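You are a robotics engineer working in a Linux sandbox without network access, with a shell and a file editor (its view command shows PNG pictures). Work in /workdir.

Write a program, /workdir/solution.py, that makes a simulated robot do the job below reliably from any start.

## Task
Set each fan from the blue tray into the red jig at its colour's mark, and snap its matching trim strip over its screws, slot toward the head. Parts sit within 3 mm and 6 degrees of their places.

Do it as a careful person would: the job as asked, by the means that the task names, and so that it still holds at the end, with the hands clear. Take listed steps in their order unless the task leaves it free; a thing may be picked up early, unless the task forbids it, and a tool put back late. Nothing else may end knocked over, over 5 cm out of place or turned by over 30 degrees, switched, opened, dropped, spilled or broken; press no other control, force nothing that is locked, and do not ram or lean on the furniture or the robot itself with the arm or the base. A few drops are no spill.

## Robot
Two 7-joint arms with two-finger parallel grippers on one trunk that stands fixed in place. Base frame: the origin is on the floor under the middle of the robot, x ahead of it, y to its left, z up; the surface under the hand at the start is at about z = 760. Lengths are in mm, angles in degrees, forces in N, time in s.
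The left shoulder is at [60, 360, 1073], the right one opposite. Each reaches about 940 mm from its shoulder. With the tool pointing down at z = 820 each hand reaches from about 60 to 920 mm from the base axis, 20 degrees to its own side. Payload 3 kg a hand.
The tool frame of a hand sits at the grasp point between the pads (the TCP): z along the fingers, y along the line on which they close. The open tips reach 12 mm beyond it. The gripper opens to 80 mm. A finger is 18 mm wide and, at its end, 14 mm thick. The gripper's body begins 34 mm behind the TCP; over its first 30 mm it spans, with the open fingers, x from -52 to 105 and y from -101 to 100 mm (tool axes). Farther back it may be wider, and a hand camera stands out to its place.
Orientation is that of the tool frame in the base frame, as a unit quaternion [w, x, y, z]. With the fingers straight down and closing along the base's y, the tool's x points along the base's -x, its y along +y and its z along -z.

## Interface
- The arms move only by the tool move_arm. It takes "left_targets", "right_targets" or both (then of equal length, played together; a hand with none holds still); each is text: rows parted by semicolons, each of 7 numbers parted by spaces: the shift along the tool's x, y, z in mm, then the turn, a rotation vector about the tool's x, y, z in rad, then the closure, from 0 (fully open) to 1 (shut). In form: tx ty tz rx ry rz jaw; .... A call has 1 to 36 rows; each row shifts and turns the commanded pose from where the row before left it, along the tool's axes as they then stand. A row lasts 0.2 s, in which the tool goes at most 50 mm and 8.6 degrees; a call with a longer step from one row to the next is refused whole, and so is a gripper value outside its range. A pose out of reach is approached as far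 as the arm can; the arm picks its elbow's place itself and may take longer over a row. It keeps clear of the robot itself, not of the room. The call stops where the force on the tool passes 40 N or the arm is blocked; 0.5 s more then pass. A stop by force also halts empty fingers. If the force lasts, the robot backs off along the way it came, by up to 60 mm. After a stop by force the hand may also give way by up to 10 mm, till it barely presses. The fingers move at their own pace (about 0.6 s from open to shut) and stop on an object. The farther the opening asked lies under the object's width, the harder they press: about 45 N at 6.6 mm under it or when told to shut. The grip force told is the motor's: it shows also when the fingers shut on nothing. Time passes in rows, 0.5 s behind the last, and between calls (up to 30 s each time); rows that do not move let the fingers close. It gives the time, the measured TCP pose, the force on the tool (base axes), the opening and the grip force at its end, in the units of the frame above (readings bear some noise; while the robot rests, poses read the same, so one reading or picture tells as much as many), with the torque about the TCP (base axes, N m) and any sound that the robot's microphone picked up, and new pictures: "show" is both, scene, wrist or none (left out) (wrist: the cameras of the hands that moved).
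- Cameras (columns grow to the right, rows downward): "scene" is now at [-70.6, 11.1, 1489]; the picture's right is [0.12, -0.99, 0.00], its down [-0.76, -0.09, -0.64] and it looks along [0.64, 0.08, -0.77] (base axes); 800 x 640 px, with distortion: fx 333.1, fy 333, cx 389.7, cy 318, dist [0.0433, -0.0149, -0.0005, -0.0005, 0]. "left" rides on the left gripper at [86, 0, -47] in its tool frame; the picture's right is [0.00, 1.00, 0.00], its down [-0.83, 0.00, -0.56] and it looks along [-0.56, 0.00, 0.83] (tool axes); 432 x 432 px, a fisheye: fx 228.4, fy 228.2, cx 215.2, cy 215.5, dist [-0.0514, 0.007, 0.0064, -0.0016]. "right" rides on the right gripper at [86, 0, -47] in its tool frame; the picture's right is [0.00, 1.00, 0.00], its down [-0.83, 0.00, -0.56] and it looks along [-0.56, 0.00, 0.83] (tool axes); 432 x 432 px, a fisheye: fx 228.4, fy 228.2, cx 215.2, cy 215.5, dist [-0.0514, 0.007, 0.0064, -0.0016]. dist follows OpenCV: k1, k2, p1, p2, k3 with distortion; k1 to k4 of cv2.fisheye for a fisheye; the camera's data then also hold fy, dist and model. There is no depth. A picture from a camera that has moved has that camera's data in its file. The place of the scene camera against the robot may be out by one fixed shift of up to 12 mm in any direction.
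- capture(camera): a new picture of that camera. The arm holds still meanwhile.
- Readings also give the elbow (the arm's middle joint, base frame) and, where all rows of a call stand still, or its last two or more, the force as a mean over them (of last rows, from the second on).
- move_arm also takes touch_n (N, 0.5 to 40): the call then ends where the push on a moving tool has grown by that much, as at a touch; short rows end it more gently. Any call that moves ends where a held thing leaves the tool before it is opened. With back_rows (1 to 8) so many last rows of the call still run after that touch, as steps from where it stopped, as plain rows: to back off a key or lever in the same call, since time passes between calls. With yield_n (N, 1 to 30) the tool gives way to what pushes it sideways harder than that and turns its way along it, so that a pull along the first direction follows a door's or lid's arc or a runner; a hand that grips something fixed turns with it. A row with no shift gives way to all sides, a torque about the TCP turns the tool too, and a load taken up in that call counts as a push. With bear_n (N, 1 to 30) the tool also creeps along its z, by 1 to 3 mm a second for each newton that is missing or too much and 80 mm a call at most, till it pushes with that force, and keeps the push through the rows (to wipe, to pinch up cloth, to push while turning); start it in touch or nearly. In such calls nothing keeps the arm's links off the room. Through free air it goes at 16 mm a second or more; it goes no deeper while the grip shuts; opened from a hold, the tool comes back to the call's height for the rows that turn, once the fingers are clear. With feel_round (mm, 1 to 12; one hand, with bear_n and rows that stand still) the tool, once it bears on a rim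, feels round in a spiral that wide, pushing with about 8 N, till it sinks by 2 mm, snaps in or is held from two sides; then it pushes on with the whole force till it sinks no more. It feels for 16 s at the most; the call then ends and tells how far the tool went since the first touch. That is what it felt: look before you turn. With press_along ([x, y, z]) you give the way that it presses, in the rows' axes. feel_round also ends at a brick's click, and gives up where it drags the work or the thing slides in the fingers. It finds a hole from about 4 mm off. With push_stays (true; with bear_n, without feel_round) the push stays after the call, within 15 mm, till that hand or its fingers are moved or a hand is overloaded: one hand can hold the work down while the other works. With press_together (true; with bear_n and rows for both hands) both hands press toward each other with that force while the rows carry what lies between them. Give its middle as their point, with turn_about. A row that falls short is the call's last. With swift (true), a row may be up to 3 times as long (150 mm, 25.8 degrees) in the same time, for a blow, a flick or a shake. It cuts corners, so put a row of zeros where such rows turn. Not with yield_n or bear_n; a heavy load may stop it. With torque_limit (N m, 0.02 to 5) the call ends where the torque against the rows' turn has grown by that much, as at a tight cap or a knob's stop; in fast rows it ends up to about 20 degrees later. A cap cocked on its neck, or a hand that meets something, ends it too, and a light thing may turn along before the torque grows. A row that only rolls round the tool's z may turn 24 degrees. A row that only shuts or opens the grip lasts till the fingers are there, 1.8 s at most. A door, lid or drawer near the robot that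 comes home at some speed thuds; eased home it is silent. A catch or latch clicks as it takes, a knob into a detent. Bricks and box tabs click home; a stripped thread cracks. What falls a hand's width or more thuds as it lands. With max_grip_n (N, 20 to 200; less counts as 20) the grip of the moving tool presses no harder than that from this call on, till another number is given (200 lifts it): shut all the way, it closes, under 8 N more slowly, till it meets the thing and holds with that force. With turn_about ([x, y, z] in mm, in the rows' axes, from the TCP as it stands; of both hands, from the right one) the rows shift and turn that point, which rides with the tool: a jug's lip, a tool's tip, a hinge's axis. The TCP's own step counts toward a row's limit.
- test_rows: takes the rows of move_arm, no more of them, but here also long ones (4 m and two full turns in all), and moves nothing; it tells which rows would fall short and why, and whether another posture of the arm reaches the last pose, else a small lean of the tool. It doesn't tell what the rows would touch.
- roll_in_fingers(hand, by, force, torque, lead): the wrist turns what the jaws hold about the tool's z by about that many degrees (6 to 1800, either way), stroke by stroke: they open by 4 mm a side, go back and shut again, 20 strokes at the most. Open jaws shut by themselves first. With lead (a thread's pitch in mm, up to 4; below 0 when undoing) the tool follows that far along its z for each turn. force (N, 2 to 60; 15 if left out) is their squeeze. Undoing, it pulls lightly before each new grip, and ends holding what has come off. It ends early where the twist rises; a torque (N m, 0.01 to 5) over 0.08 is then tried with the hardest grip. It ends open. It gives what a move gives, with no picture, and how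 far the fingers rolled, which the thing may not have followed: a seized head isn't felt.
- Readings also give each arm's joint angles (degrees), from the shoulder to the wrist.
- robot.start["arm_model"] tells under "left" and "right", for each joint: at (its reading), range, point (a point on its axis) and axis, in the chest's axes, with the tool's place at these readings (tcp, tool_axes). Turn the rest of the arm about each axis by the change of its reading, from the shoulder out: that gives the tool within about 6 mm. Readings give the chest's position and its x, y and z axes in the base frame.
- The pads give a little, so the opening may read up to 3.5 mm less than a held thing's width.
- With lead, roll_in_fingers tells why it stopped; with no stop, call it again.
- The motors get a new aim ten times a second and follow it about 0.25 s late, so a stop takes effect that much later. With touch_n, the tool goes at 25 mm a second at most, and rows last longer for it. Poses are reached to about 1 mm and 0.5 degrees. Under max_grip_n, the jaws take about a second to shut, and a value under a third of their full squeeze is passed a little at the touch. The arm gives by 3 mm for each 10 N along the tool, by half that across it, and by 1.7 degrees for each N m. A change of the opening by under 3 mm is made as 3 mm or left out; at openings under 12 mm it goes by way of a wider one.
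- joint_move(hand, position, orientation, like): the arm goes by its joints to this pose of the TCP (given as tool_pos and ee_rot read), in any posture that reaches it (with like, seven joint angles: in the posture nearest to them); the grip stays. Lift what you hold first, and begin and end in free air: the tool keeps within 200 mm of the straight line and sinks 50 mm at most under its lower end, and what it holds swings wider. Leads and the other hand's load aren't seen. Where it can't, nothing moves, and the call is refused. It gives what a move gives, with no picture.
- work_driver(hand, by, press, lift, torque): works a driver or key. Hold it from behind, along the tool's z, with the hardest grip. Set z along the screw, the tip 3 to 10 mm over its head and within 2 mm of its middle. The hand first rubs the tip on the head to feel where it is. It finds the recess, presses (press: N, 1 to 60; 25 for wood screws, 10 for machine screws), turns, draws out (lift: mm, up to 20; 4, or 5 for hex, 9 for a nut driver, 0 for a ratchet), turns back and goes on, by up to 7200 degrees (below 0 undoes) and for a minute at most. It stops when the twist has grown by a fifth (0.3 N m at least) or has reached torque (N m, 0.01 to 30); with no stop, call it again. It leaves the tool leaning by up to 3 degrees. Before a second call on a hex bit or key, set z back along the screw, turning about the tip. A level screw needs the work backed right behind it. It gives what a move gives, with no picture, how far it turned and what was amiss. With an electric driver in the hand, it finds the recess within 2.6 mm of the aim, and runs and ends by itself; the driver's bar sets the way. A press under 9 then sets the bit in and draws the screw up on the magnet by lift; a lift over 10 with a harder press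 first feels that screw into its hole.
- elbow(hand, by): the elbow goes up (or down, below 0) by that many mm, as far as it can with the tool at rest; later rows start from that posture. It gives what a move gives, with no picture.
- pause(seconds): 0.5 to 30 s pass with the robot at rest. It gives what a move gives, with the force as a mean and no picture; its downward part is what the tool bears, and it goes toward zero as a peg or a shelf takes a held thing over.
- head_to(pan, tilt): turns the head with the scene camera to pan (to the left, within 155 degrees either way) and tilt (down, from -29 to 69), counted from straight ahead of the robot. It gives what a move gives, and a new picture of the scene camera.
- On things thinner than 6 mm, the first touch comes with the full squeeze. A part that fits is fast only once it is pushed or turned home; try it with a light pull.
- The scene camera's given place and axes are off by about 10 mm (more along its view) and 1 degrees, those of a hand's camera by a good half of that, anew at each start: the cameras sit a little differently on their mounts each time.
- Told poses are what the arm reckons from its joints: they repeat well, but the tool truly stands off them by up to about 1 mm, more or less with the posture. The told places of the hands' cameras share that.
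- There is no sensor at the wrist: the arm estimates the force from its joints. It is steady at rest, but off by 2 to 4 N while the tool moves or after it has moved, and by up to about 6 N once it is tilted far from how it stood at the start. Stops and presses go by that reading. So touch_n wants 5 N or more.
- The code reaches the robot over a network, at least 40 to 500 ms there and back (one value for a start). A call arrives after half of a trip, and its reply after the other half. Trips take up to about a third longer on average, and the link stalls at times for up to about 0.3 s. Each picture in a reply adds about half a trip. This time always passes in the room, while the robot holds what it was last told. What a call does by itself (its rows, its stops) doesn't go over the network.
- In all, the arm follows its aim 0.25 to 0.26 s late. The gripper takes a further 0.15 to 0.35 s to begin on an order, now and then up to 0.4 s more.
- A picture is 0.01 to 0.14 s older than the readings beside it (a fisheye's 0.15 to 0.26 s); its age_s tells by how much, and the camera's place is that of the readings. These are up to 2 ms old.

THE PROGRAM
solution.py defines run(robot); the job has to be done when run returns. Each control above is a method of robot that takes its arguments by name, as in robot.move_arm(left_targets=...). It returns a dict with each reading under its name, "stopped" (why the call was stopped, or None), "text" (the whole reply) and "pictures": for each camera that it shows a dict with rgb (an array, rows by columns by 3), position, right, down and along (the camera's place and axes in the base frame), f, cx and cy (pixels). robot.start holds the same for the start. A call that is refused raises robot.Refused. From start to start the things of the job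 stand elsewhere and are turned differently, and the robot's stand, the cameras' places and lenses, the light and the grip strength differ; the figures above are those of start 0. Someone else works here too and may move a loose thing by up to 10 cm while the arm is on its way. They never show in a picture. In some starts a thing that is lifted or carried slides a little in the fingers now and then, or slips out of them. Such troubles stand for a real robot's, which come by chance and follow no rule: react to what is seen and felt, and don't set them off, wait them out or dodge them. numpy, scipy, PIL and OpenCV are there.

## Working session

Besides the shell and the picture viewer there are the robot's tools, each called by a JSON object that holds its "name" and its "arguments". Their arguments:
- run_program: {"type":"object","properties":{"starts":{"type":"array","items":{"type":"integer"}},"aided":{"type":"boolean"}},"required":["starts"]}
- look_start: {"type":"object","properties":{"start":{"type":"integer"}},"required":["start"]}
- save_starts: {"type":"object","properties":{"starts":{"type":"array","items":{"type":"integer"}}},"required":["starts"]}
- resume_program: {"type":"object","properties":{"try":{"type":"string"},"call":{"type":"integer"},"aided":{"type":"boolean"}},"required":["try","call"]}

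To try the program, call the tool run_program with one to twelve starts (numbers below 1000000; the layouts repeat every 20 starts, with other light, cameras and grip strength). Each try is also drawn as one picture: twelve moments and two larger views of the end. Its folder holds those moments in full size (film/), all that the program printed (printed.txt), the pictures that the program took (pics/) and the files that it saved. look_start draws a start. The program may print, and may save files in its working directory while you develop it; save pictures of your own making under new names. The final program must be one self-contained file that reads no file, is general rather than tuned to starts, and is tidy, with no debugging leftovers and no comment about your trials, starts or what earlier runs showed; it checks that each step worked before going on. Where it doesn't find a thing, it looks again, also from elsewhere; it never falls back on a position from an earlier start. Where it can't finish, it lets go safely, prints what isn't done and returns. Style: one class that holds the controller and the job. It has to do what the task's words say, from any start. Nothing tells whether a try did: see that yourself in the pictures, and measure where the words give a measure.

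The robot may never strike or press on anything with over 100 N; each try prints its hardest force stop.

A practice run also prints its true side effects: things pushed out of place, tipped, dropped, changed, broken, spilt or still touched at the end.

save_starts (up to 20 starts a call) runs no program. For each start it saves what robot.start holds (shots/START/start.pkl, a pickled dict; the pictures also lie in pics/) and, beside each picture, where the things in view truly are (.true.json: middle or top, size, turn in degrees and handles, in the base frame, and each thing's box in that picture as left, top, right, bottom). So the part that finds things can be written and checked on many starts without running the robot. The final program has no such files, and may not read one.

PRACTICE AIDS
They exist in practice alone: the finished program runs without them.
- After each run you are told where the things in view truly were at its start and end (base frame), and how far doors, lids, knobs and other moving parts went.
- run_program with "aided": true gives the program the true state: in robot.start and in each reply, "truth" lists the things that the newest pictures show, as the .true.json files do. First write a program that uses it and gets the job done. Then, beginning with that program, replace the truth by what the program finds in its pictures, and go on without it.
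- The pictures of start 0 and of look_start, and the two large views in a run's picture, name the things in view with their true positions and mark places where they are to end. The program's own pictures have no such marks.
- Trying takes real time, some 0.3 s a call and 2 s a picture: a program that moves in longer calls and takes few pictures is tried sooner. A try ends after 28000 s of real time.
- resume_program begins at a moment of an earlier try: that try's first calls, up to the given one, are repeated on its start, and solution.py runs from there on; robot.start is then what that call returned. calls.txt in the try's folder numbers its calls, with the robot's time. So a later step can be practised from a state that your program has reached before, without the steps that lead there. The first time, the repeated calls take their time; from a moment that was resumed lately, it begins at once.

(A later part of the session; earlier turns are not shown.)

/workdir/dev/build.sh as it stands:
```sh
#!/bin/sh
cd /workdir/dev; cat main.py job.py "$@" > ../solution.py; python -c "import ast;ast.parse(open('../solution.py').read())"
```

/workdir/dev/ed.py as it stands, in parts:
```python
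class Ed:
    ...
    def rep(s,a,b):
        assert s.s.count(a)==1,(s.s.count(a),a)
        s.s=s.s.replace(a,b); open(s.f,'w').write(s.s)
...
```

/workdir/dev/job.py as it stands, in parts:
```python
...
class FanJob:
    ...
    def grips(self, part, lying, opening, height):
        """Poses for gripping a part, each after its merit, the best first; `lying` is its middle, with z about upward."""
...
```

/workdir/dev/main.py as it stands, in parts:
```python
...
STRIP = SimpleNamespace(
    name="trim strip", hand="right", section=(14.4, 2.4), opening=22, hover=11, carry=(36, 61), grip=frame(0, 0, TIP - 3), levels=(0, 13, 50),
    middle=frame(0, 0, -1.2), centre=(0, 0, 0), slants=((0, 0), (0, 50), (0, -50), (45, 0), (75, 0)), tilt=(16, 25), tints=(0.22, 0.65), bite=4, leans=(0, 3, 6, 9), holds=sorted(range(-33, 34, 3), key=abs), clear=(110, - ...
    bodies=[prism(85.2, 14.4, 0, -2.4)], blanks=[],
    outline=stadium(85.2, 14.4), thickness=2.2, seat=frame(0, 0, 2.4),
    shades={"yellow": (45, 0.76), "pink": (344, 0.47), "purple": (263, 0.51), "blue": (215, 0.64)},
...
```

```bash
cd /workdir/dev; sed -n 1,420p job.py
```

```text
def levelled(pose, pitch=0, roll=0):
    """The pose with no more than this much pitch and roll."""
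    limits = np.array([180, roll, pitch])
    turns = np.clip(Rotation.from_matrix(pose[:3, :3]).as_euler("ZXY", degrees=True), -limits, limits)
    return frame(*pose[:3, 3], turns[0], roll=turns[1]) @ frame(pitch=turns[2])


def raised(pose, by):
    return frame(z=by) @ pose


def leaning(tips, by):
    """The tool's pose with its fingertips at `tips`, leaning toward the robot so that its body clears the fans' heads."""
    place = frame(*tips[:3, 3])
    return place @ frame(pitch=-by) @ inv(place) @ tips @ frame(z=TIP) @ DOWN


def underside(opening):
    """Points on the fingertips, the knuckles and the gripper's body, in the tool's frame."""
    faces = (patch(np.linspace(-10, 10, 6), opening / 2 + np.linspace(0, 15, 5), TIP),
             patch((-10, 0, 10), [opening / 2 + 22], -10), patch(range(-52, 106, 13), range(0, 102, 20), -34))
    half = np.vstack([face.reshape(-1, 3) for face in faces])
    return np.vstack([half, half * (1, -1, 1)])


def lies_level(part, pose):
    return all(np.abs(angles(pose)[1:]) < part.tilt)


def wrist_yaw(hand, yaw):
    """A yaw as the wrist gets there, within half a turn of the middle of its range."""
    return (yaw - MIDDLE_YAW[hand] + 180) % 360 - 180 + MIDDLE_YAW[hand]


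def way_round(hand, pose):
    """No turn, or half a turn where gripping along the pose's x would bring the wrist near its stops."""
    return frame(yaw=180 * (abs(wrist_yaw(hand, angles(pose)[0]) - MIDDLE_YAW[hand]) > 115))


class FanJob:
    """The controller of the two arms, and the job. A step that fails its check raises RuntimeError."""

    def __init__(self, robot):
        self.robot = robot
        self.reading = robot.start
        self.heard = ""
        self.closure = dict.fromkeys(SIDE, 0.0)
        self.told_mount = {hand: inv(self.tool(hand)) @ camera_pose(robot.start["pictures"][hand]) for hand in SIDE}
        self.mount = {}
        self.balance = dict.fromkeys(SIDE, 1.0)
        self.rough_jig = None
        self.jig = {}
        self.nest = {}
        self.last_seen = {}
        self.misses = 0
        self.taken_at = {}
        self.stuck = False
        self.rng = np.random.default_rng(0)
        self.set_fans = set()
        self.seats = {}
        self.snapped = set()

    # Moving and looking

    def tool(self, hand):
        w, x, y, z = self.reading[f"{hand}_ee_rot"]
        pose = frame(*self.reading[f"{hand}_tool_pos"])
        pose[:3, :3] = Rotation.from_quat([x, y, z, w]).as_matrix()
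        return pose

    def send(self, hand, rows, **options):
        """Plays rows of shifts and turns, and tells why they were stopped, if they were."""
        for first in range(0, len(rows), 36):
            text = "; ".join(" ".join(f"{number:.5f}" for number in (*row, self.closure[hand])) for row in rows[first:first + 36])
            self.reading = self.robot.move_arm(**{f"{hand}_targets": text}, **options)
            self.heard += str(self.reading.get("heard") or "")
            if self.reading["stopped"]:
                break
        return self.reading["stopped"]

    def move(self, hand, *stations, step=35.0, **options):
        """Takes the tool straight from one pose to the next, and tells why it was stopped, if it was."""
        poses = [self.tool(hand)]
        for station in stations:
            begin, end = numbers(poses[-1] @ DOWN), numbers(station @ DOWN)
            begin[3], end[3] = wrist_yaw(hand, begin[3]), wrist_yaw(hand, end[3])
            count = int(max(norm((end - begin)[:3]) / step, np.abs(end - begin)[3:].sum() / 8)) + 1
            poses += [frame(*six) @ DOWN for six in np.linspace(begin, end, count + 1)[1:]] + [station]
        ways = [inv(one) @ other for one, other in zip(poses, poses[1:])]
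        return self.send(hand, [(*way[:3, 3], *Rotation.from_matrix(way[:3, :3]).as_rotvec()) for way in ways], **options)

    def follow(self, hand, *stations, step=35.0, within=8.0):
        """Takes the tool along a way that is expected to be free."""
        for way in (stations, stations[-1:]):
            stopped = self.move(hand, *way, step=step)
            if stopped:
                raise RuntimeError(stopped.split(";")[0])
            if near(self.tool(hand), stations[-1], within, within):
                return
        raise RuntimeError(f"the {hand} arm does not reach there")

    def go(self, hand, pose, within=8.0):
        """Takes the tool to a pose through free air, passing high over the parts where the way is long."""
        here, height = self.tool(hand), JIG.level + 130
        far = norm((here - pose)[:2, 3]) > 50 or gap(here, pose)[1] > 20
        over = [raised(end, height - end[2, 3]) for end in (here, pose) if far and end[2, 3] < height - 10]
        self.follow(hand, *over, pose, within=within)

    def lower(self, hand, pose, force=10):
        """Takes the tool gently to a pose where it may meet something, and tells whether it got there."""
        self.move(hand, pose, step=4, touch_n=force)
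        return near(self.tool(hand), pose, 2.5, 3)

    def lift(self, hand, by):
        self.follow(hand, raised(self.tool(hand), by), step=25)

    def fingers(self, hand, opening):
        self.closure[hand] = 1 - opening / 80
        self.send(hand, [(0,) * 6] * 5)

    def look(self, hand, pose=None):
        """A view from the hand's camera, taken from as near to a pose as the tool gets, or from where it stands."""
        if pose is not None:
            self.go(hand, pose, within=np.inf)
        self.reading = self.robot.pause(seconds=0.5)
        picture = self.robot.capture(camera=hand)["pictures"][hand]
        view = make_view(picture, self.tool(hand) @ self.mount[hand], self.balance[hand])
        view.tool = self.tool(hand)
        return view

    def unwind(self, hand):
        """Brings an arm whose shoulder has wound itself up back to the posture that it started in."""
        joints = f"{hand}_joint angles"
        if any(np.abs(self.reading[joints][1:3]) > (72, 48)):
            self.move(hand, raised(self.tool(hand), max(JIG.level + 200 - self.tool(hand)[2, 3], 0)))
            self.reading = self.robot.joint_move(hand=hand, position=apply(self.jig[hand], (-40, 200 * SIDE[hand], 250)).tolist(),
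                                                 orientation=[0, 0, 1, 0], like=list(self.robot.start[joints]))

    def park(self, hand):
        """Takes a hand up and out to its own side."""
        pose = frame(420, self.jig[hand][1, 3] + 400 * SIDE[hand], 1020) @ DOWN
        self.unwind(hand)
        if not near(self.tool(hand), pose, 20, 10):
            self.go(hand, pose)

    # The jig

    def find_jig(self):
        """Finds the jig roughly with the scene camera."""
        picture = self.robot.start["pictures"]["scene"]
        for pan in (0, 30, -30, None):
            view = make_view(picture, camera_pose(picture))
            score, pose = search(view, likeness(view, JIG.shade), JIG.pattern, (550, 0, JIG.level + 13), 600, 4, range(-88, 92, 4))
            if score > 0.7:
                self.rough_jig = raised(pose, -13)
                self.jig = dict.fromkeys(SIDE, self.rough_jig)
                return
            if pan is None:
                raise RuntimeError("the jig is not in sight")
            for hand, side in SIDE.items():
                self.go(hand, frame(350, 520 * side, 1080) @ DOWN)
            picture = self.robot.head_to(pan=pan, tilt=50)["pictures"]["scene"]

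    def fit_camera(self, hand, views, reaches, height_spread):
        """Fits the camera's place on the hand and the plate's pose to views of the plate; gives the share that agrees."""
        jig, mount = self.jig[hand], self.mount[hand]
        for view in views:
            view.pose = view.tool @ mount
        spread = [8, 8, 12, 0.8, 0.8, 0.8, 12, 12, height_spread, 0.1, 0.1, 2] + [0.25, 0.25, 0.25, 0.05, 0.05, 0.05] * len(views)

        def place(x):
            return [inv(view.pose @ twist(x[12 + 6 * k:]) @ twist(x[:6])) @ jig @ twist(x[6:12]) for k, view in enumerate(views)]

        change, agreeing, seen = fit_edges([plate_edge(view, jig) for view in views], place, spread, reaches)
        self.mount[hand], self.jig[hand] = mount @ twist(change[:6]), jig @ twist(change[6:12])
        return agreeing / max(seen, 1)

    def calibrate(self, hand):
        """Looks at the plate from several sides and touches it, to learn where it and the camera truly are."""
        side = SIDE[hand]
        self.closure[hand], self.mount[hand], self.jig[hand] = 1.0, self.told_mount[hand], self.rough_jig
        views = [self.look(hand, self.jig[hand] @ frame(10, 0, 170) @ DOWN)]
        score, pose = search(views[0], likeness(views[0], JIG.shade), JIG.pattern, raised(self.jig[hand], 13)[:3, 3], 260, 2,
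                             angles(self.jig[hand])[0] + np.arange(-8, 9))
        if score < 0.5:
            raise RuntimeError("the jig is not under the hand")
        self.jig[hand] = raised(pose, -13)
        self.fit_camera(hand, views, (16, 8, 4, 2), 10)
        for spot in (frame(0, 0, 120, 70 * side), frame(10, 110 * side, 130), frame(0, 0, 120, -70 * side), frame(72, 76 * side, 55)):
            views.append(self.look(hand, self.jig[hand] @ spot @ DOWN))
            self.fit_camera(hand, views, (24, 14, 8, 4, 2), 10)
        touched = self.move(hand, raised(self.tool(hand), -80), step=1.5, touch_n=7)
        missed = self.tool(hand)[2, 3] - TIP - self.jig[hand][2, 3]
        self.lift(hand, 100)
        self.jig[hand], self.mount[hand] = raised(self.jig[hand], missed), frame(z=-missed) @ self.mount[hand]
        if not touched or self.fit_camera(hand, views, (6, 3, 2, 2), 0.05) < 0.8:
            raise RuntimeError("the plate is not felt where it is seen")
        for view in views:
            view.pose = view.tool @ self.mount[hand]
        grey = colour_at(views[0], self.jig[hand], patch(range(55, 90, 5), range(-120, 121, 10)))
        self.balance[hand] = grey.mean() / grey
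        self.read_marks(hand, views[0])

    def read_marks(self, hand, view):
        """Gives each colour the nest whose mark has it."""
        marks = [colour_at(view, self.jig[hand], patch(range(-94, -85), range(y - 12, y + 13, 2))) for y in NESTS]
        hues = cv2.cvtColor(np.float32([marks * self.balance[hand]]), cv2.COLOR_RGB2HSV)[0, :, 0]
        for colour in COLOURS:
            off = np.abs((hues - FAN.shades[colour][0] + 180) % 360 - 180)
            if off.min() < 25:
                self.nest.setdefault(colour, NESTS[np.argmin(off)])

    def home(self, hand, colour):
        """The pose of a fan that lies home in its nest."""
        return self.jig[hand] @ frame(y=self.nest[colour]) @ HOME

    def stance(self, hand, colour):
        """How the tool stands to a part: straight down, or leaning where that brings a far nest within reach."""
        distance = norm(self.home(hand, colour)[:2, 3] - SHOULDER[hand])
        return frame(pitch=-np.interp(distance, (740, 800), (0, 11))) @ DOWN

    def views_of(self, hand, colour, pose):
        """Two views of a place on top of a fan, steep and slanting."""
        return [self.look(hand, pose @ frame(x, 0, z) @ self.stance(hand, colour)) for x, z in ((35, 65), (0, 32))]

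    # Finding and taking parts

    def heights(self, part):
        return self.jig[part.hand][2, 3] + np.array(part.levels)

    def places(self, part):
        """Places to look at, all along the table, beginning with the one where the part is kept."""
        return [self.jig[part.hand] @ frame(y=aside * SIDE[part.hand]) for aside in (320, 140, 500, -40, -220)]

    def look_down(self, hand, place, ahead, aside, height):
        x, _, level = self.jig[hand][:3, 3]
        return self.look(hand, frame(min(place[0] + ahead, x + 160), place[1] + aside, level + height) @ DOWN)

    def survey(self, part, colour):
        """The pose of a part that lies where it is kept, or None."""
        centre = self.places(part)[0][:3, 3]
        return detect(self.look_down(part.hand, centre, 0, 0, 210), part, colour, centre, 200, self.heights(part))

    def find(self, part, colour):
        """The pose of a part, wherever and however it lies."""
        hand, level = part.hand, self.jig[part.hand][2, 3]
        known = [self.last_seen[part.name, colour]] if (part.name, colour) in self.last_seen else []
        for pose in known + self.places(part):
            for height, radius in ((190, 150), (135, 50)):
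                centre = np.r_[apply(pose, part.centre)[:2], level + 25]
                views = [self.look_down(hand, centre, ahead, aside, height) for ahead, aside in ((25, -70), (25, 70), (70, 0))]
                pose = identify(views, part, colour, centre, radius, self.heights(part))
                if pose is None or (inv(self.jig[hand]) @ pose)[0, 3] > MAT_DEPTH:
                    break
            else:
                self.last_seen[part.name, colour] = pose
                return pose
        raise RuntimeError("it is not in sight")

    def grip_on(self, part, colour, pose):
        """The tool's pose for gripping an upright part."""
        return levelled(pose, 30) @ part.grip @ self.stance(part.hand, colour) @ way_round(part.hand, pose)

    def approach(self, part, colour, expected):
        """Brings the open fingers close over a part, and gives its pose as measured from there."""
        hand = part.hand
        self.last_seen[part.name, colour] = expected
        self.closure[hand] = 1 - part.opening / 80
        spot = self.grip_on(part, colour, levelled(expected)) @ frame(x=-35)
        above = self.look(hand, raised(spot, max(70, JIG.level + 85 - spot[2, 3])))
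        pose = detect(above, part, colour, expected[:3, 3], 40, [expected[2, 3], *self.heights(part)])
        if pose is None or not near(expected, pose, 20, 15):
            pose, share = measure([above], part, colour, expected, (2, 2, 2, 2, 2, 2))
            if share < 0.6:
                raise RuntimeError("it is no longer where it was seen")
        close = raised(self.grip_on(part, colour, pose), part.hover + 3)
        self.follow(hand, raised(close, 45))
        self.lower(hand, close)
        views = [above, self.look(hand)]
        pose, share = measure(views, part, colour, levelled(pose, 30), (3, 3, 5, 1, 4, 3))
        if share < 0.7:
            raise RuntimeError("its place could not be measured")
        return rolled(part, pose, 180 * (part is STRIP and shows_clips(views[1], pose)))

    def holds(self, hand, part):
        return -4 < self.reading[f"{hand}_gripper_width"] - part.section[0] < 1.5

    def in_hand(self, part, colour, guess):
        """The held part's pose in the tool's frame, as the hand's camera shows it now."""
        view = self.look(part.hand)
        expected = view.tool @ guess
        pose, share = measure([view], part, colour, expected, (0.7, 1, 0.7, 0.5, 0.7, 1), (3, 2, 2))
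        slid = [measure([view], part, colour, expected @ frame(x=along, pitch=pitch), (4, 1, 4, 0.5, 5, 2), (4, 3, 2, 2))
                for along in range(-8, 9, 4) for pitch in range(-12, 13, 4) if share < 0.9]
        pose, share = max([(pose, share)] + [fit for fit in slid if fit[1] > share + 0.1], key=lambda fit: fit[1])
        if share < 0.5 or not self.holds(part.hand, part):
            raise RuntimeError("it does not lie in the fingers as it should")
        return inv(view.tool) @ pose

    def take(self, part, colour, pose):
        """Grips an upright part. Gives its pose in the tool's frame, and the pose that the camera shows for that."""
        hand = part.hand
        if not self.lower(hand, self.grip_on(part, colour, pose), 8):
            raise RuntimeError("something is in the fingers' way")
        self.fingers(hand, 0)
        self.taken_at[hand] = self.tool(hand)
        if not self.holds(part.hand, part):
            raise RuntimeError("the fingers did not close on it")
        held = inv(self.tool(hand)) @ levelled(pose, 30)
        shown = self.in_hand(part, colour, held)
        across = inv(held) @ shown
        self.misses = 0
        return held @ frame(y=across[1, 3], yaw=angles(across)[0]), shown

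    def headroom(self, hand, poses, points):
        """For each pose, how far points that ride on it stay above the fixtures and the set fans."""
        fans = [SET_FAN + np.multiply((0, 0, 1, 1, 0), self.nest[colour]) for colour in self.set_fans]
        x0, x1, y0, y1, top = np.vstack([FIXTURES, *fans]).T
        x, y, z = np.moveaxis([apply(inv(self.jig[hand]) @ pose, points) for pose in poses], 2, 0)[..., None]
        return np.min(z - top, (1, 2), where=(x0 < x) & (x < x1) & (y0 < y) & (y < y1), initial=99)

    def grips(self, part, lying, opening, height):
        """Poses for gripping a part, each after its merit, the best first; `lying` is its middle, with z about upward."""
        slant = inv(frame(*lying[:3, 3])) @ levelled(lying, 25, 25 * (part is FAN)) @ way_round(part.hand, levelled(lying))
        choices = [(along, lean) for along in part.holds for lean in part.leans]
        poses = [leaning(frame(*apply(lying, (along, 0, 0))) @ slant @ frame(z=height / 2 - part.bite), lean) for along, lean in choices]
        rooms = self.headroom(part.hand, poses, underside(opening))
        merits = np.minimum(rooms, 0) - np.abs(choices) @ (0.02, 0.05)
        return [(merits[k], raised(poses[k], max(-rooms[k], 0))) for k in np.argsort(-merits)]

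    def grab(self, part, lying, width, height):
        """Grips a part where the fingers have room, and tells whether it did."""
        hand, opening = part.hand, width + part.opening - part.section[0]
        self.closure[hand] = 1 - opening / 80
        tried = []
        for merit, grip in self.grips(part, lying, opening, height):
            if merit < -1 - part.bite / 2 or any(near(grip, other, 12, 90) for other in tried):
                continue
            tried.append(grip)
            self.go(hand, grip @ frame(z=-60))
            self.lower(hand, grip)
            if near(self.tool(hand), grip, 1 + part.bite / 2, 5):
                self.fingers(hand, 0)
                self.taken_at[hand] = self.tool(hand)
                if self.reading[f"{hand}_gripper_width"] > width - 6:
                    return True
                self.fingers(hand, opening)
            self.follow(hand, grip @ frame(z=-60))
        return False

    def nudge(self, lying):
        """Draws a strip along under the shut fingertips, which presses it level, to where it is easier to grip."""
        hand, lying, plans = STRIP.hand, levelled(lying, 30), []
        for _ in range(150):
            shift = self.rng.uniform((8, -12, 0, -30), (30, 12, 0, 30)) * self.rng.choice((-1, 1))
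            way = [levelled(lying) @ frame(*share * shift) @ inv(levelled(lying)) for share in np.linspace(0, 1, 5)]
            spot = levelled(lying @ frame(self.rng.uniform(-20, 20), 0, 1.2)) @ frame(yaw=self.rng.choice((0, 90)))
            spot, lean = spot @ way_round(hand, spot), self.rng.choice(STRIP.leans)
            tools, strips = [leaning(step @ spot, lean) for step in way], [step @ lying for step in way]
            blocked = min(self.headroom(hand, tools, underside(0)).min(), self.headroom(hand, strips, prism(81, 10, 3, 3)).min(), 0)
            if (inv(self.jig[hand]) @ strips[-1])[0, 3] > -85:
                merit = self.grips(STRIP, strips[-1], STRIP.opening, STRIP.section[1])[0][0] if blocked > -2 else -99
                plans.append((merit + blocked - np.abs(shift) @ (0.01, 0.05, 0, 0.02), tools))
        tools = max(plans, key=lambda plan: plan[0])[1]
        self.closure[hand] = 1.0
        self.go(hand, raised(tools[0], 50))
        self.lower(hand, raised(tools[0], -12), 7)
        self.move(hand, raised(tools[-1], (self.tool(hand) - tools[0])[2, 3]), step=1.5, bear_n=8, touch_n=20)
        self.lift(hand, 50)

    def clear_away(self, part, colour, pose):
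        """Puts a part on a clear place; a fan that lies on its side is tipped so far that it settles upright."""
        hand = part.hand
        quarters = round(angles(pose)[2] / 90) if part is FAN else 2 * int(pose[2, 2] < -0.5)
        lying = pose @ part.middle @ frame(roll=-90 * quarters)
        askew = part is STRIP and abs(lying[2, 1]) > np.sin(np.radians(part.tilt[1]))
        if askew or not self.grab(part, lying, *np.roll(part.section, quarters)):
            if part is FAN:
                raise RuntimeError("there is no room for the fingers beside it")
            return self.nudge(lying)
        held = inv(self.tool(hand)) @ levelled(lying, 45, 25 * (part is FAN))
        self.misses = 0
        self.move(hand, raised(self.tool(hand), 40), step=4, touch_n=20)
        if abs(quarters) == 2:
            return self.turn_over(part, colour, held)
        goal = self.jig[hand] @ frame(*part.clear, 0, 90 * (quarters or -SIDE[hand]), 15 * abs(quarters), -58 * quarters) @ inv(held)
        try:
            self.go(hand, raised(goal, 120))
            self.lower(hand, raised(goal, 72 if quarters else -15))
        finally:
            self.last_seen[part.name, colour] = self.tool(hand) @ held @ inv(part.middle)
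        self.fingers(hand, 80 if quarters else part.opening)
        self.follow(hand, self.tool(hand) @ frame(z=-70))

    def turn_over(self, part, colour, held):
        """Passes an upside-down part to the other hand, which takes it from behind and lays it where it belongs."""
        giver, taker = part.hand, OTHER[part.hand]
        width, height = part.section
        self.go(giver, self.jig[giver] @ frame(z=200, roll=-90 * SIDE[giver]) @ DOWN)
        along = next(x for x in part.holds if abs(x - inv(held)[0, 3]) > 24)
        hold = frame(along, 0, height / 2 + TIP - part.bite - 3) @ self.stance(taker, colour) @ frame(yaw=180 * (held[0, 0] > 0))
        grip = self.jig[taker] @ inv(self.jig[giver]) @ self.tool(giver) @ held @ frame(roll=180) @ hold
        rest = self.home(taker, colour) @ part.seat
        self.taken_at[taker] = rest @ part.middle @ hold
        self.closure[taker] = 1 - (width + 20) / 80
        try:
            self.go(taker, grip @ frame(z=-70))
            self.lower(taker, grip)
            self.fingers(taker, 0)
            if not self.holds(taker, part):
                raise RuntimeError("the other hand did not get hold of it")
            self.fingers(giver, width + 20)
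            self.last_seen[part.name, colour] = rest
            self.follow(giver, self.tool(giver) @ frame(z=-200), within=100)
            self.park(giver)
        finally:
            self.let_go(taker)
            self.park(taker)
```

```bash
cd /workdir/dev; sed -n 420,610p job.py; echo -------; cat t_plan.py; echo ------; cat exp_strip.py; echo -----; cat cfg.py; echo ----; cat debug.py; echo ----; cat drops.py; echo ----; cat exp_flip.py
```

```text
            self.park(taker)

    def pick(self, part, colour):
        """Finds a part and takes it, first laying it out afresh where it lies awkwardly. Gives what `take` gives."""
        pose = None if (part.name, colour) in self.last_seen else self.survey(part, colour)
        for _ in range(4):
            if pose is None:
                pose = self.find(part, colour)
            room = self.headroom(part.hand, [self.grip_on(part, colour, pose)], underside(part.opening))[0]
            if lies_level(part, pose) and room > -2 and self.misses < 2:
                self.misses += 1
                pose = self.approach(part, colour, pose)
                if lies_level(part, pose):
                    return self.take(part, colour, pose)
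            self.clear_away(part, colour, pose)
            pose = None
        raise RuntimeError("it does not come to lie upright")

    def crosswise(self, hand, held, y, z):
        """The pose of a held part in the lane that runs along the row of nests."""
        return self.jig[hand] @ frame(LANE, y, z, -90 * SIDE[hand] + 180 * (held[0, 0] > 0))

    def clear_to(self):
        """How far to the left a part may be carried along the lane before it comes near a fan."""
        return min((self.nest[colour] for colour in self.set_fans), default=NESTS[-1] + 76) - 66

    def carry(self, part, colour, held, goal):
        """Carries a held part to a pose, end first and no higher than the fans ask for, so that it cannot fall far."""
        hand = part.hand
        here = self.tool(hand) @ held
        (_, y0, z0), (_, y1, z1) = apply(inv(self.jig[hand]), [here[:3, 3], goal[:3, 3]])
        clear_to = self.clear_to()
        first, last = max(part.carry[int(y0 > clear_to)], z0 + 22), max(part.carry[int(y1 > clear_to)], z1)
        step_at = np.clip(clear_to, *sorted((y0, y1)))
        lane = [self.crosswise(hand, held, y, z) for y, z in ((y0, first), (step_at, first), (step_at, last), (y1, last))]
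        stations = [raised(here, first - z0), *(lane if abs(y1 - y0) > 30 else [raised(goal, max(first, last) - z1)]), raised(goal, last - z1), goal]
        try:
            self.follow(hand, *(station @ inv(held) for station in stations), step=25)
        finally:
            self.last_seen[part.name, colour] = self.tool(hand) @ held

    def after_slide(self, part, colour, held, shown):
        """The held part's pose in the tool's frame, corrected if the camera shows that it has slid since it was taken."""
        now = self.in_hand(part, colour, shown)
        before, after = (apply(inv(self.mount[part.hand]) @ pose, part.outline[0]) for pose in (shown, now))
        swing = norm(np.cross(before, after), axis=1) / (norm(before, axis=1) * norm(after, axis=1))
        return held @ inv(shown) @ now if np.degrees(swing.max()) > 0.6 else held

    def let_go(self, hand):
        """Puts what a hand holds down, if it can where that was taken, and draws the hand up."""
        self.unwind(hand)
        taken_at = self.taken_at.pop(hand, None)
        if taken_at is not None and self.closure[hand] == 1 and self.reading[f"{hand}_gripper_width"] > 2:
            try:
                self.go(hand, raised(taken_at, 30))
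                below = raised(taken_at, -3)
            except RuntimeError:
                below = raised(self.tool(hand), JIG.level + TIP - self.tool(hand)[2, 3])
            self.lower(hand, below, 7)
            self.fingers(hand, self.reading[f"{hand}_gripper_width"] + 10)
        self.move(hand, raised(self.tool(hand), max(JIG.level + 130 - self.tool(hand)[2, 3], 10)), step=20)

    # The job

    def set_fan(self, colour):
        """Sets a fan into its nest and sees that it lies there."""
        hand, home = FAN.hand, self.home(FAN.hand, colour)
        held, shown = self.pick(FAN, colour)
        self.carry(FAN, colour, held, raised(home, FAN.hover))
        for along in (0, 1.5, -1.5):
            goal = home @ frame(x=along) @ inv(self.after_slide(FAN, colour, held, shown))
            self.follow(hand, raised(goal, FAN.hover))
            self.move(hand, raised(goal, -3), step=2.5, touch_n=10)
            if self.tool(hand)[2, 3] < goal[2, 3] + 2.5:
                break
            self.follow(hand, raised(goal, FAN.hover))
        else:
            raise RuntimeError("it does not go into its nest")
        self.fingers(hand, FAN.opening)
        self.last_seen[FAN.name, colour] = home
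        self.lift(hand, 45)
        self.fan_in_nest(hand, colour)
        self.set_fans.add(colour)

    def fan_in_nest(self, hand, colour):
        """The measured pose of a fan that lies home in its nest."""
        home = self.home(hand, colour)
        pose, share = measure(self.views_of(hand, colour, home), FAN, colour, home, (2, 2, 2, 0.3, 2, 1))
        if share < 0.6 or not near(pose, home, 2.5, 2):
            raise RuntimeError("the fan does not lie home in its nest")
        return home @ frame(*(inv(home) @ pose)[:2, 3], 0, angles(inv(home) @ pose)[0])

    def strip_in_seat(self, colour, seat):
        """Whether a strip lies in its seat, the right way round."""
        views = self.views_of(STRIP.hand, colour, seat)
        pose, share = measure(views, STRIP, colour, raised(seat, 1), (3, 2, 2, 0.5, 2, 3))
        self.last_seen[STRIP.name, colour] = pose
        off = numbers(inv(seat) @ headed(views[0], STRIP, colour, pose))
        return share > 0.6 and norm(off[:2]) < 2.5 and abs(off[3]) < 3

    def press(self, colour, seat):
        """Presses a strip with the shut fingertips; tells whether it snapped."""
        hand = STRIP.hand
        self.fingers(hand, 0)
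        for along, force in ((-10, 28), (8, 32), (-28, 32)):
            spot = seat @ frame(along, 0, TIP) @ self.stance(hand, colour)
            self.go(hand, raised(spot, 10))
            self.move(hand, raised(spot, -force / 2), step=1.5, touch_n=force)
            self.lift(hand, 30)
            if "snap" in self.heard:
                return True
        return False

    def lay_strip(self, colour, seat):
        """Lays a strip into its fan's seat."""
        hand = STRIP.hand
        held, shown = self.pick(STRIP, colour)
        self.carry(STRIP, colour, held, self.crosswise(hand, held, self.clear_to() - 2, STRIP.carry[0]))
        held = self.after_slide(STRIP, colour, held, shown)
        self.carry(STRIP, colour, held, raised(seat, STRIP.hover))
        self.lower(hand, raised(seat, 2) @ inv(held), 8)
        self.fingers(hand, 20)
        self.lift(hand, 20)
        if not self.strip_in_seat(colour, seat):
            raise RuntimeError("it has not dropped into its seat")

    def fit_strip(self, colour):
        """Lays a strip into its seat, unless it lies there, and presses it home."""
        self.closure[STRIP.hand] = 1 - STRIP.opening / 80
        if colour not in self.seats:
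            self.set_fans.remove(colour)
            self.seats[colour] = self.fan_in_nest(STRIP.hand, colour) @ STRIP.seat
            self.set_fans.add(colour)
        seat, seen = self.seats[colour], self.last_seen.get((STRIP.name, colour))
        if self.stuck or seen is None or not near(seen, seat, 30, 30) or not self.strip_in_seat(colour, seat):
            self.lay_strip(colour, seat)
        self.stuck = not self.press(colour, seat)
        if self.stuck:
            raise RuntimeError("it does not snap")
        self.snapped.add(colour)

    def attempt(self, hand, what, step, argument):
        """Does a step with one hand, the other out of its way, and tells whether it worked."""
        self.park(OTHER[hand])
        try:
            step(argument)
            return True
        except (RuntimeError, self.robot.Refused) as trouble:
            print(f"The {what}: {trouble}.")
            self.let_go(hand)
            return False

    def assemble(self, colour):
        """Sets one fan and fits its strip, trying again where a step fails."""
        self.misses, self.heard, self.stuck = 0, "", False
        for _ in range(10):
            if colour not in self.snapped:
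                part, step = (STRIP, self.fit_strip) if colour in self.set_fans else (FAN, self.set_fan)
                self.attempt(part.hand, f"{colour} {part.name}", step, colour)

    def work(self):
        self.find_jig()
        for hand in ("right", "left"):
            if not any(self.attempt(hand, f"{hand} camera", self.calibrate, hand) for _ in range(3)):
                raise RuntimeError(f"the {hand} camera cannot be calibrated")
        for colour in 2 * sorted(self.nest, key=self.nest.get, reverse=True):
            self.assemble(colour)
        self.park(FAN.hand)
        for colour in sorted(self.snapped, key=self.nest.get):
            if not self.strip_in_seat(colour, self.seats[colour]):
                self.snapped.remove(colour)

    def run(self):
        try:
            self.work()
        except (RuntimeError, self.robot.Refused) as trouble:
            print(f"Stopped: {trouble}.")
        for hand in self.jig:
            with suppress(RuntimeError, self.robot.Refused):
                self.let_go(hand)
                self.park(hand)
        for colour in COLOURS:
            if colour not in self.snapped:
                print(f"Not done: the {colour} fan", "has no strip snapped on." if colour in self.set_fans else "is not in the jig.")


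def run(robot):
    FanJob(robot).run()
-------
from main import *
exec(open('job.py').read())
import time
np.set_printoptions(precision=1,suppress=True,linewidth=200)
class J(FanJob):
    def __init__(s):
        s.jig={h:frame(500,0,767) for h in SIDE};s.nest=dict(zip(("purple","yellow","blue","pink"),NESTS));s.set_fans={'pink','blue','yellow'};s.rng=np.random.default_rng(0);s.closure={};s.log=[]
    def go(s,h,p): pass
    def lower(s,h,p,f): s.t=raised(p,12);s.log.append(s.t)
    def tool(s,h): return s.t
    def move(s,h,p,**k): s.log.append(p)
    def lift(s,*a): pass
j=J();R=lambda p:numbers(inv(j.jig['right'])@p)
for six in [(-13,-88,13,122,0,5),(-10,-83,7,4,0,0),(-47,-9,6,181,1,40),(-25,-13,12,142,11,9),(-5,-212,5,52,0,3),(-56,0,3,165,0,0),(-17,-19,15,98,4,0),(-15,-208,5,90,0,0),(-8,-209,5,60,0,43),(-14,-19,45,-90,-87,0),(-25,-38,51.2,0,0,0),(110,-275,0,90,0,0),(20,0,7,0,0,0),(10,-76,7,10,0,0)]:
    lying=j.jig['right']@frame(*six)@STRIP.middle;print(six)
    for k in range(4):
        m,g=j.grips(STRIP,lying,22,2.4)[0]
        if m>-3 and abs(lying[2,1])<0.42: print('   grip',round(m,1),R(g@DOWN));break
        t=time.time();j.nudge(lying);a,b=j.log[-2:];a0,b0=levelled(a@frame(z=TIP)@DOWN),levelled(b@frame(z=TIP)@DOWN)
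        lying=b0@inv(a0)@levelled(lying,30);print('   nudge',round(m,1),R(a@DOWN),'->',R(lying),round(time.time()-t,1))
------
def run(robot):
    j = _resume(robot); j.set_fans = set(SET); hand = 'right'; rng = np.random.default_rng(SEED)
    j.last_seen[STRIP.name, COLOUR] = j.jig[hand] @ frame(*FIRST)
    try:
        for n in range(COUNT):
            got = None; t0 = j.reading['time_s']; j.misses = 0
            for k in range(4):
                try:
                    j.park('left'); got = j.pick(STRIP, COLOUR); break
                except RuntimeError as e:
                    print('The strip', e); j.let_go(hand)
            print('pick', n, 'ok' if got else 'FAILED', 'tries', k + 1, 'time', round(j.reading['time_s'] - t0))
            if not got: break
            held = got[0]; y = j.nest[COLOUR]; kind = KINDS[n % len(KINDS)]
            spot = {'gap': (rng.uniform(-40, -5), y + rng.choice([-1, 1]) * rng.uniform(12, 25), 62, rng.uniform(0, 25)),
                    'holder': (-10, rng.choice([-209, -253]) + rng.uniform(-3, 3), 36, rng.uniform(35, 80)),
                    'near': (-16, y - rng.uniform(20, 50), 61, 90 + rng.uniform(-10, 10))}[kind]
            goal = j.jig[hand] @ frame(*spot[:3], spot[3] + 180 * (held[0, 0] > 0)) @ inv(held)
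            try: j.lift(hand, 25); j.go(hand, goal)
            except RuntimeError as e: print('The real', e)
            j.fingers(hand, 30)
            _log('DROP', kind, np.round(spot), 'next picture', len(_REC))
            j.last_seen[STRIP.name, COLOUR] = j.tool(hand) @ held
            j.lift(hand, 60)
    finally: _pk.dump(_REC, open('log.pkl', 'wb'))
-----
SET=["pink","blue","yellow"];COLOUR="yellow";FIRST=(-14,-20,40,90);COUNT=12;SEED=3;KINDS=["gap","near","holder","gap"]
----


# ---- debug layer
import pickle as _pk, sys as _sys, time as _time, traceback as _tb
np.set_printoptions(precision=2, suppress=True, linewidth=220)
_LOG = open('log.txt', 'w'); _REC = []; _JOB = [None]
def _six(p): return 'None' if p is None else str(np.r_[p[:3, 3], angles(p)])
def _log(*a): print(*a, file=_LOG, flush=True)
def _rel(p, hand):
    j = _JOB[0].jig.get(hand)
    return p if j is None or p is None else inv(j) @ p
def _who(): return '<'.join(f.name for f in _tb.extract_stack()[-3::-1][:4] if not f.name.startswith('_') and f.name not in ('run', 'work', 'move', 'go', 'look', 'follow', 'lower', 'attempt', 'send', '<module>', '<listcomp>'))
_measure, _detect = measure, detect
def measure(views, part, colour, guess, spread, *a):
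    pose, share = _measure(views, part, colour, guess, spread, *a)
    who = _who()
    if not who.startswith(('detect', 'in_hand', 'identify')):
        _log('  measure', who, part.name[-5:], colour, [v.n for v in views], 'pose', _six(_rel(pose, views[0].hand)), 'vs guess', _six(inv(guess) @ pose), round(share, 2))
    return pose, share
def detect(view, part, colour, *a, **k):
    pose = _detect(view, part, colour, *a, **k)
    if not _who().startswith('identify'): _log('  detect', _who(), part.name[-5:], colour, view.n, _six(_rel(pose, view.hand)))
    return pose
_locate = locate
def locate(views, part, colour, centre, radius, heights):
    pose, share = _locate(views, part, colour, centre, radius, heights)
    _log('  locate', part.name[-5:], colour, [v.n for v in views], 'round', apply(inv(_JOB[0].jig[part.hand]), centre).round(), radius, _six(_rel(pose, part.hand)), round(share, 2))
    return pose, share
_identify = identify
def identify(views, part, colour, centre, radius, heights):
    pose = _identify(views, part, colour, centre, radius, heights)
    _log('  identify', part.name[-5:], colour, [v.n for v in views], 'round', apply(inv(_JOB[0].jig[part.hand]), centre).round(), radius, _six(_rel(pose, part.hand)))
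    return pose
_print = print
def print(*a, **k):
    if 'file' in k: return _print(*a, **k)
    _print('SAY', *a, file=_LOG, flush=True)
    if not str(a[0]).startswith('The '): _print(*a)
_Base = FanJob
class FanJob(_Base):
    def __init__(s, robot):
        _JOB[0] = s; _Base.__init__(s, robot); s.calls = 0; s.goal = None
    def move(s, hand, *poses, **k):
        s.goal = poses[-1]
        return _Base.move(s, hand, *poses, **k)
    def send(s, hand, rows, **o):
        r = _Base.send(s, hand, rows, **o); l = s.reading; s.calls += 1
        err = '' if s.goal is None else 'err ' + str(np.r_[(s.tool(hand) - s.goal)[:3, 3], angles(s.tool(hand) @ inv(s.goal))].round(1))
        s.goal = None
        extra = [x for x in l['text'].split('\n') if x.split(':')[0] not in s.robot.start and 'mean force' not in x and 'stops so far' not in x and not x.startswith('stopped') and 'joints allow' not in x]
        _log(f"#{s.calls} t={l['time_s']} {hand[0]} {_who()} {_rel(s.tool(hand), hand)[:3, 3].round(1)} F={l[hand + '_contact_force']} w={l[hand + '_gripper_width']} {err} {(l['stopped'] or '')[:70]} {extra or ''} q={[round(x) for x in l[hand + '_joint angles']]}")
        return r
    def look(s, hand, *a, **k):
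        got = {}
        capture = s.robot.capture
        class R:
            def __getattr__(_, n): return getattr(robot, n)
            def capture(_, **kw):
                got.update(capture(**kw)); return got
        robot = s.robot; s.robot = R()
        try: v = _Base.look(s, hand, *a, **k)
        finally: s.robot = robot
        s.calls += 1; v.n = len(_REC); v.hand = hand
        _REC.append(dict(t=s.reading['time_s'], pic=got['pictures'][hand], truth=got.get('truth'), hand=hand, tool=v.tool, pose=v.pose.copy(), who=_who(), balance=s.balance[hand], jig=s.jig[hand].copy()))
        _log(f'#{s.calls} picture', v.n, _who())
        return v
    def unwind(s, hand):
        q = s.reading[hand + '_joint angles']; _Base.unwind(s, hand)
        if s.reading[hand + '_joint angles'] != q: _log('SAY The unwind', hand, [round(x) for x in q], [round(x) for x in s.reading[hand + '_joint angles']], s.reading['stopped'])
    def in_hand(s, part, colour, guess):
        r = _Base.in_hand(s, part, colour, guess)
        _log('  held', _who(), part.name[-5:], colour, 'vs guess', _six(inv(guess) @ r))
        return r
    def fit_camera(s, hand, views, *a):
        r = _Base.fit_camera(s, hand, views, *a)
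        _log('  camera', hand, len(views), s.mount[hand][:3, 3], 'jig', _six(s.jig[hand]), round(r, 2))
        return r
    def run(s):
        try: _Base.run(s)
        finally: _pk.dump(_REC, open('log.pkl', 'wb'))
----

# ---- practice layer: lets parts go on the way, to exercise the recovery
_Logged = FanJob
class FanJob(_Logged):
    def __init__(s, robot):
        _Logged.__init__(s, robot)
        s.rng = np.random.default_rng(int(abs(robot.start['pictures']['left']['position'][0] * 1000 + robot.start['pictures']['scene']['f'] * 977)) + DROP_SEED)
        s.dropped = {}; s.armed = None
    def carry(s, part, colour, held, goal):
        key = part.name, colour
        if key not in s.dropped: s.dropped[key] = (int(s.rng.integers(2)) if part is STRIP else 0) if s.rng.random() < DROP[part.name] else -1
        if s.dropped[key] == 0: s.armed = key
        s.dropped[key] -= 1
        try: return _Logged.carry(s, part, colour, held, goal)
        finally: s.armed = None
    def send(s, hand, rows, **o):
        if not s.armed: return _Logged.send(s, hand, rows, **o)
        what, s.armed = s.armed, None
        moving = [k for k, r in enumerate(rows) if k > 1 and (norm(r[:3]) > 4 or norm(r[3:]) > 0.02)] or [len(rows) - 1]
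        weight = np.array([1 if norm(rows[k][:3]) < 8 else 3 for k in moving], float)
        k = int(s.rng.choice(moving, p=weight / weight.sum())); rows = rows[:k + 2]
        if len(rows) > 30:
            _Logged.send(s, hand, rows[:-8], **o); k -= len(rows) - 8; rows = rows[-8:]
        text = "; ".join(" ".join(f"{x:.5f}" for x in (*row, 1.0 if i < k - 1 else 0.3)) for i, row in enumerate(rows))
        s.reading = s.robot.move_arm(**{f"{hand}_targets": text})
        _log('DROP', what, 'at', np.r_[_rel(s.tool(hand), hand)[:3, 3], angles(s.tool(hand) @ DOWN)[0]].round(0), 'next picture', len(_REC))
        s.fingers(hand, 0)
        return 'practice drop'
----
def run(robot):
    j = FanJob(robot)
    try:
        j.find_jig(); j.park('left'); j.calibrate('right'); j.park('right'); j.calibrate('left')
        for colour in EXP:
            for part, step in ((FAN, j.set_fan), (STRIP, j.fit_strip)):
                try:
                    if colour in FLIP[part.name]:
                        held, shown = j.pick(part, colour)
                        _log('SAMPLE', part.name, colour)
                        j.turn_over(part, colour, held @ part.middle)
                except RuntimeError as e: print('The flip', e); j.let_go(part.hand)
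                j.attempt(step, part, colour); j.park(part.hand)
    except RuntimeError as e: print('stop', e)
    finally: _pk.dump(_REC, open('log.pkl', 'wb'))
```

```bash
cd /workdir/dev; cp job.py job_v4.py; cp main.py main_v4.py; python - <<'E'
from ed import Ed
e=Ed('job.py')
e.rep('''            if (inv(self.jig[hand]) @ strips[-1])[0, 3] > -85:
                merit = self.grips(STRIP, strips[-1], STRIP.opening, STRIP.section[1])[0][0] if blocked > -2 else -99
                plans.append((merit + blocked - np.abs(shift) @ (0.01, 0.05, 0, 0.02), tools))
''','''            depth, merit = (inv(self.jig[hand]) @ strips[-1])[0, 3], -99
            if blocked > -2 and depth > -85:
                merit = max(self.grips(STRIP, strips[-1], STRIP.opening, STRIP.section[1])[0][0], -8 - np.clip(depth, -85, 85) / 20)
            plans.append((merit + blocked - np.abs(shift) @ (0.01, 0.05, 0, 0.02), tools))
''')
E
cat ed.py; python t_plan.py
```

```text
class Ed:
    def __init__(s,f): s.f=f; s.s=open(f).read()
    def rep(s,a,b):
        assert s.s.count(a)==1,(s.s.count(a),a)
        s.s=s.s.replace(a,b); open(s.f,'w').write(s.s)
    def method(s,name,text):
        import re
        m=re.search(r'^( *)def '+name+r'\(.*?(?=^\n+ {0,4}(def |# |class |[A-Z]+ = )|\Z)',s.s,re.S|re.M)
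        s.s=s.s[:m.start()]+text.strip('\n')+'\n'+s.s[m.end():]; open(s.f,'w').write(s.s)
(-13, -88, 13, 122, 0, 5)
   grip -2.3 [-18.5 -80.4  23.  122.    1.6  -2.5]
(-10, -83, 7, 4, 0, 0)
   nudge -7.2 [-25.6 -84.   19.   94.    0.2  -3. ] -> [  4.1 -88.2   5.8 -12.5  -0.    0. ] 0.3
   nudge -8.1 [-12.6 -84.7  19.  -12.5  -2.9   0.6] -> [-10.  -81.4   5.8   7.7  -0.    0. ] 0.3
   nudge -7.4 [-16.6 -82.1  18.9  97.7   0.8  -5.9] -> [-38.7 -79.9   5.8   0.2  -0.    0. ] 0.3
   nudge -24.8 [-37.9 -79.9  18.9  90.2   0.   -6. ] -> [-59.6 -80.4   5.8   9.5  -0.    0. ] 0.7
(-47, -9, 6, 181, 1, 40)
   nudge -47.6 [-40.5  -9.8  18.4  90.2  -0.    0. ] -> [ -72.8  -16.6    5.1 -169.7    1.3    0. ] 0.3
   grip -0.7 [-100.2  -21.4   13.6   10.3   -4.3   -0.5]
(-25, -13, 12, 142, 11, 9)
   nudge -38.2 [-38.9  -2.7  20.7 140.1   4.6  -3.8] -> [-36.   -9.5  10.8 148.3  11.1   0. ] 0.3
   nudge -38.1 [-45.3  -4.6  22.1 148.1   5.1  -3.2] -> [-47.1  -0.3  10.8 147.9  11.1   0. ] 0.3
   nudge -38.1 [-35.8  -7.8  26.8 147.8   2.5  -1.6] -> [-56.2   4.9  10.8 149.3  11.1   0. ] 0.4
   nudge -38.1 [-46.3  -1.   26.3  59.3  -0.    0. ] -> [-75.9   4.8  10.8 177.3  11.1   0. ] 0.4
(-5, -212, 5, 52, 0, 3)
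   grip -0.5 [ -21.7 -233.2   13.    52.    -0.     0. ]
(-56, 0, 3, 165, 0, 0)
   nudge -24.5 [-59.2   0.4  14.9  75.2  -2.3  -8.7] -> [-81.1   8.    1.8 164.3  -0.    0. ] 0.5
   grip -1.0 [-109.    15.3   10.9  164.1    8.7   -2.5]
(-17, -19, 15, 98, 4, 0)
   grip -2.4 [-21.4  -0.7  23.2  97.3   5.2  -8.9]
(-15, -208, 5, 90, 0, 0)
   grip -0.3 [ -15. -193.   13.   90.   -0.    0.]
(-8, -209, 5, 60, 0, 43)
   nudge -0.5 [  -6.7 -201.9   17.2  149.7    7.8   -4.5] -> [   6.  -187.     4.1   57.5   -0.     0. ] 0.6
   grip 0.0 [   6.  -187.    13.3   57.5   -0.     0. ]
(-14, -19, 45, -90, -87, 0)
   grip -0.1 [-14.  -16.6  59.3  90.   25.   -0. ]
(-25, -38, 51.2, 0, 0, 0)
   grip -2.8 [-25. -38.  62.   0.  -0.   0.]
(110, -275, 0, 90, 0, 0)
   grip 0.0 [ 110. -275.    8.   90.   -0.    0.]
(20, 0, 7, 0, 0, 0)
   nudge -25.0 [-0.4  0.  19.  90.  -0.  -3. ] -> [-5.5  3.2  5.8  8.7 -0.   0. ] 0.3
   nudge -47.0 [-10.7   2.5  19.    8.8  -3.   -0.5] -> [-33.7  -1.2   5.8  -8.7  -0.    0. ] 0.4
   nudge -47.0 [-41.3  -0.2  18.9  81.3  -0.9  -5.9] -> [-59.9  -5.8   5.8  -9.8  -0.    0. ] 0.6
   grip -0.8 [-93.   -0.2  15.   -9.8  -3.    0.5]
(10, -76, 7, 10, 0, 0)
   nudge -25.2 [ 28.8 -72.6  19.   10.   -3.   -0.5] -> [ -4.5 -78.6   5.8   5.2  -0.    0. ] 0.3
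   nudge -25.0 [ -3.3 -78.4  18.9   5.3  -6.   -0.6] -> [-14.8 -78.2   5.8  -5.2  -0.    0. ] 0.4
   nudge -25.0 [-22.  -77.6  19.   -5.2  -3.    0.3] -> [-26.7 -76.1   5.8   1.5  -0.    0. ] 0.4
   nudge -25.2 [-46.5 -76.6  18.9  91.4   0.2  -6. ] -> [-43.5 -75.4   5.8  14.2  -0.    0. ] 0.5
```

```bash
cd /workdir/dev; python - <<'E'
from ed import Ed
e=Ed('job.py')
e.rep('''                merit = max(self.grips(STRIP, strips[-1], STRIP.opening, STRIP.section[1])[0][0], -8 - np.clip(depth, -85, 85) / 20)
''','''                merit = self.grips(STRIP, strips[-1], STRIP.opening, STRIP.section[1])[0][0]
                merit = merit if merit > -3 else -8 - depth / 20
''')
E
python t_plan.py | grep -v '^   grip' | cut -c1-120 | head -50; ./build.sh debug.py; cat dg.py
```

```text
(-13, -88, 13, 122, 0, 5)
(-10, -83, 7, 4, 0, 0)
   nudge -7.2 [-25.6 -84.   19.   94.    0.2  -3. ] -> [  4.1 -88.2   5.8 -12.5  -0.    0. ] 0.4
   nudge -8.1 [-12.6 -84.7  19.  -12.5  -2.9   0.6] -> [-10.  -81.4   5.8   7.7  -0.    0. ] 0.3
   nudge -7.4 [-16.6 -82.1  18.9  97.7   0.8  -5.9] -> [-38.7 -79.9   5.8   0.2  -0.    0. ] 0.3
   nudge -24.8 [-37.9 -79.9  18.9  90.2   0.   -6. ] -> [-59.6 -80.4   5.8   9.5  -0.    0. ] 0.7
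(-47, -9, 6, 181, 1, 40)
   nudge -47.6 [-40.5  -9.8  18.4  90.2  -0.    0. ] -> [ -72.8  -16.6    5.1 -169.7    1.3    0. ] 0.3
(-25, -13, 12, 142, 11, 9)
   nudge -38.2 [-38.9  -2.7  20.7 140.1   4.6  -3.8] -> [-36.   -9.5  10.8 148.3  11.1   0. ] 0.3
   nudge -38.1 [-45.3  -4.6  22.1 148.1   5.1  -3.2] -> [-47.1  -0.3  10.8 147.9  11.1   0. ] 0.3
   nudge -38.1 [-35.8  -7.8  26.8 147.8   2.5  -1.6] -> [-56.2   4.9  10.8 149.3  11.1   0. ] 0.3
   nudge -38.1 [-46.3  -1.   26.3  59.3  -0.    0. ] -> [-75.9   4.8  10.8 177.3  11.1   0. ] 0.4
(-5, -212, 5, 52, 0, 3)
(-56, 0, 3, 165, 0, 0)
   nudge -24.5 [-59.2   0.4  14.9  75.2  -2.3  -8.7] -> [-81.1   8.    1.8 164.3  -0.    0. ] 0.4
(-17, -19, 15, 98, 4, 0)
(-15, -208, 5, 90, 0, 0)
(-8, -209, 5, 60, 0, 43)
   nudge -0.5 [  -6.7 -201.9   17.2  149.7    7.8   -4.5] -> [   6.  -187.     4.1   57.5   -0.     0. ] 0.6
(-14, -19, 45, -90, -87, 0)
(-25, -38, 51.2, 0, 0, 0)
(110, -275, 0, 90, 0, 0)
(20, 0, 7, 0, 0, 0)
   nudge -25.0 [-0.4  0.  19.  90.  -0.  -3. ] -> [-5.5  3.2  5.8  8.7 -0.   0. ] 0.3
   nudge -47.0 [-10.7   2.5  19.    8.8  -3.   -0.5] -> [-33.7  -1.2   5.8  -8.7  -0.    0. ] 0.3
   nudge -47.0 [-41.3  -0.2  18.9  81.3  -0.9  -5.9] -> [-59.9  -5.8   5.8  -9.8  -0.    0. ] 0.5
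(10, -76, 7, 10, 0, 0)
   nudge -25.2 [ 28.8 -72.6  19.   10.   -3.   -0.5] -> [ -4.5 -78.6   5.8   5.2  -0.    0. ] 0.3
   nudge -25.0 [ -3.3 -78.4  18.9   5.3  -6.   -0.6] -> [-14.8 -78.2   5.8  -5.2  -0.    0. ] 0.3
   nudge -25.0 [-22.  -77.6  19.   -5.2  -3.    0.3] -> [-26.7 -76.1   5.8   1.5  -0.    0. ] 0.4
   nudge -25.2 [-46.5 -76.6  18.9  91.4   0.2  -6. ] -> [-43.5 -75.4   5.8  14.2  -0.    0. ] 0.5
import sys,glob,re
for d in sorted(glob.glob(f'../runs/{sys.argv[1]}')):
    print('==',d[8:]);out=[]
    for l in open(d+'/log.txt'):
        l=l.rstrip()
        num=lambda s:' '.join(str(round(float(x))) for x in s.strip('[] ').replace(',',' ').split())
        if l.startswith('DROP'): out.append(re.sub(r'\s+',' ',re.sub(r"[('),]|trim |next picture","",l)))
        elif l.startswith('SAY'): out.append('  '+l[4:].replace('trim ','').replace('The ','')[:70])
        elif l.startswith('  identify') and (' 50 ' in l[-60:] or 'None' in l):
            m=re.match(r'  identify +(\w+) (\w+) \[(\d+).*\] (\d+) (.*)',l);out.append(f"    id {m[3]} "+(m[5] if m[5]=='None' else num(m[5])))
        else:
            m=re.match(r'#\d+ t=\S+ \w (\S*) (\[.*?\]) F=(\[.*?\]) w=(\S+) (err \[.*?\])? ?(.*) q=',l)
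            if m and re.match('nudge|grab|fingers<grab|fingers<take|take|turn_over|fingers<turn',m[1]) and len(sys.argv)>2:
                if m[1].startswith('fingers') : out.append(f"      {m[1].split('<')[1]} w={m[4]}")
                elif m[6].strip() or m[1].startswith('nudge<'): out.append(f"      {m[1].split('<')[0]} {num(m[2])} F {num(m[3])} {'stop' if m[6].strip() else ''}")
    print('\n'.join(out))
```

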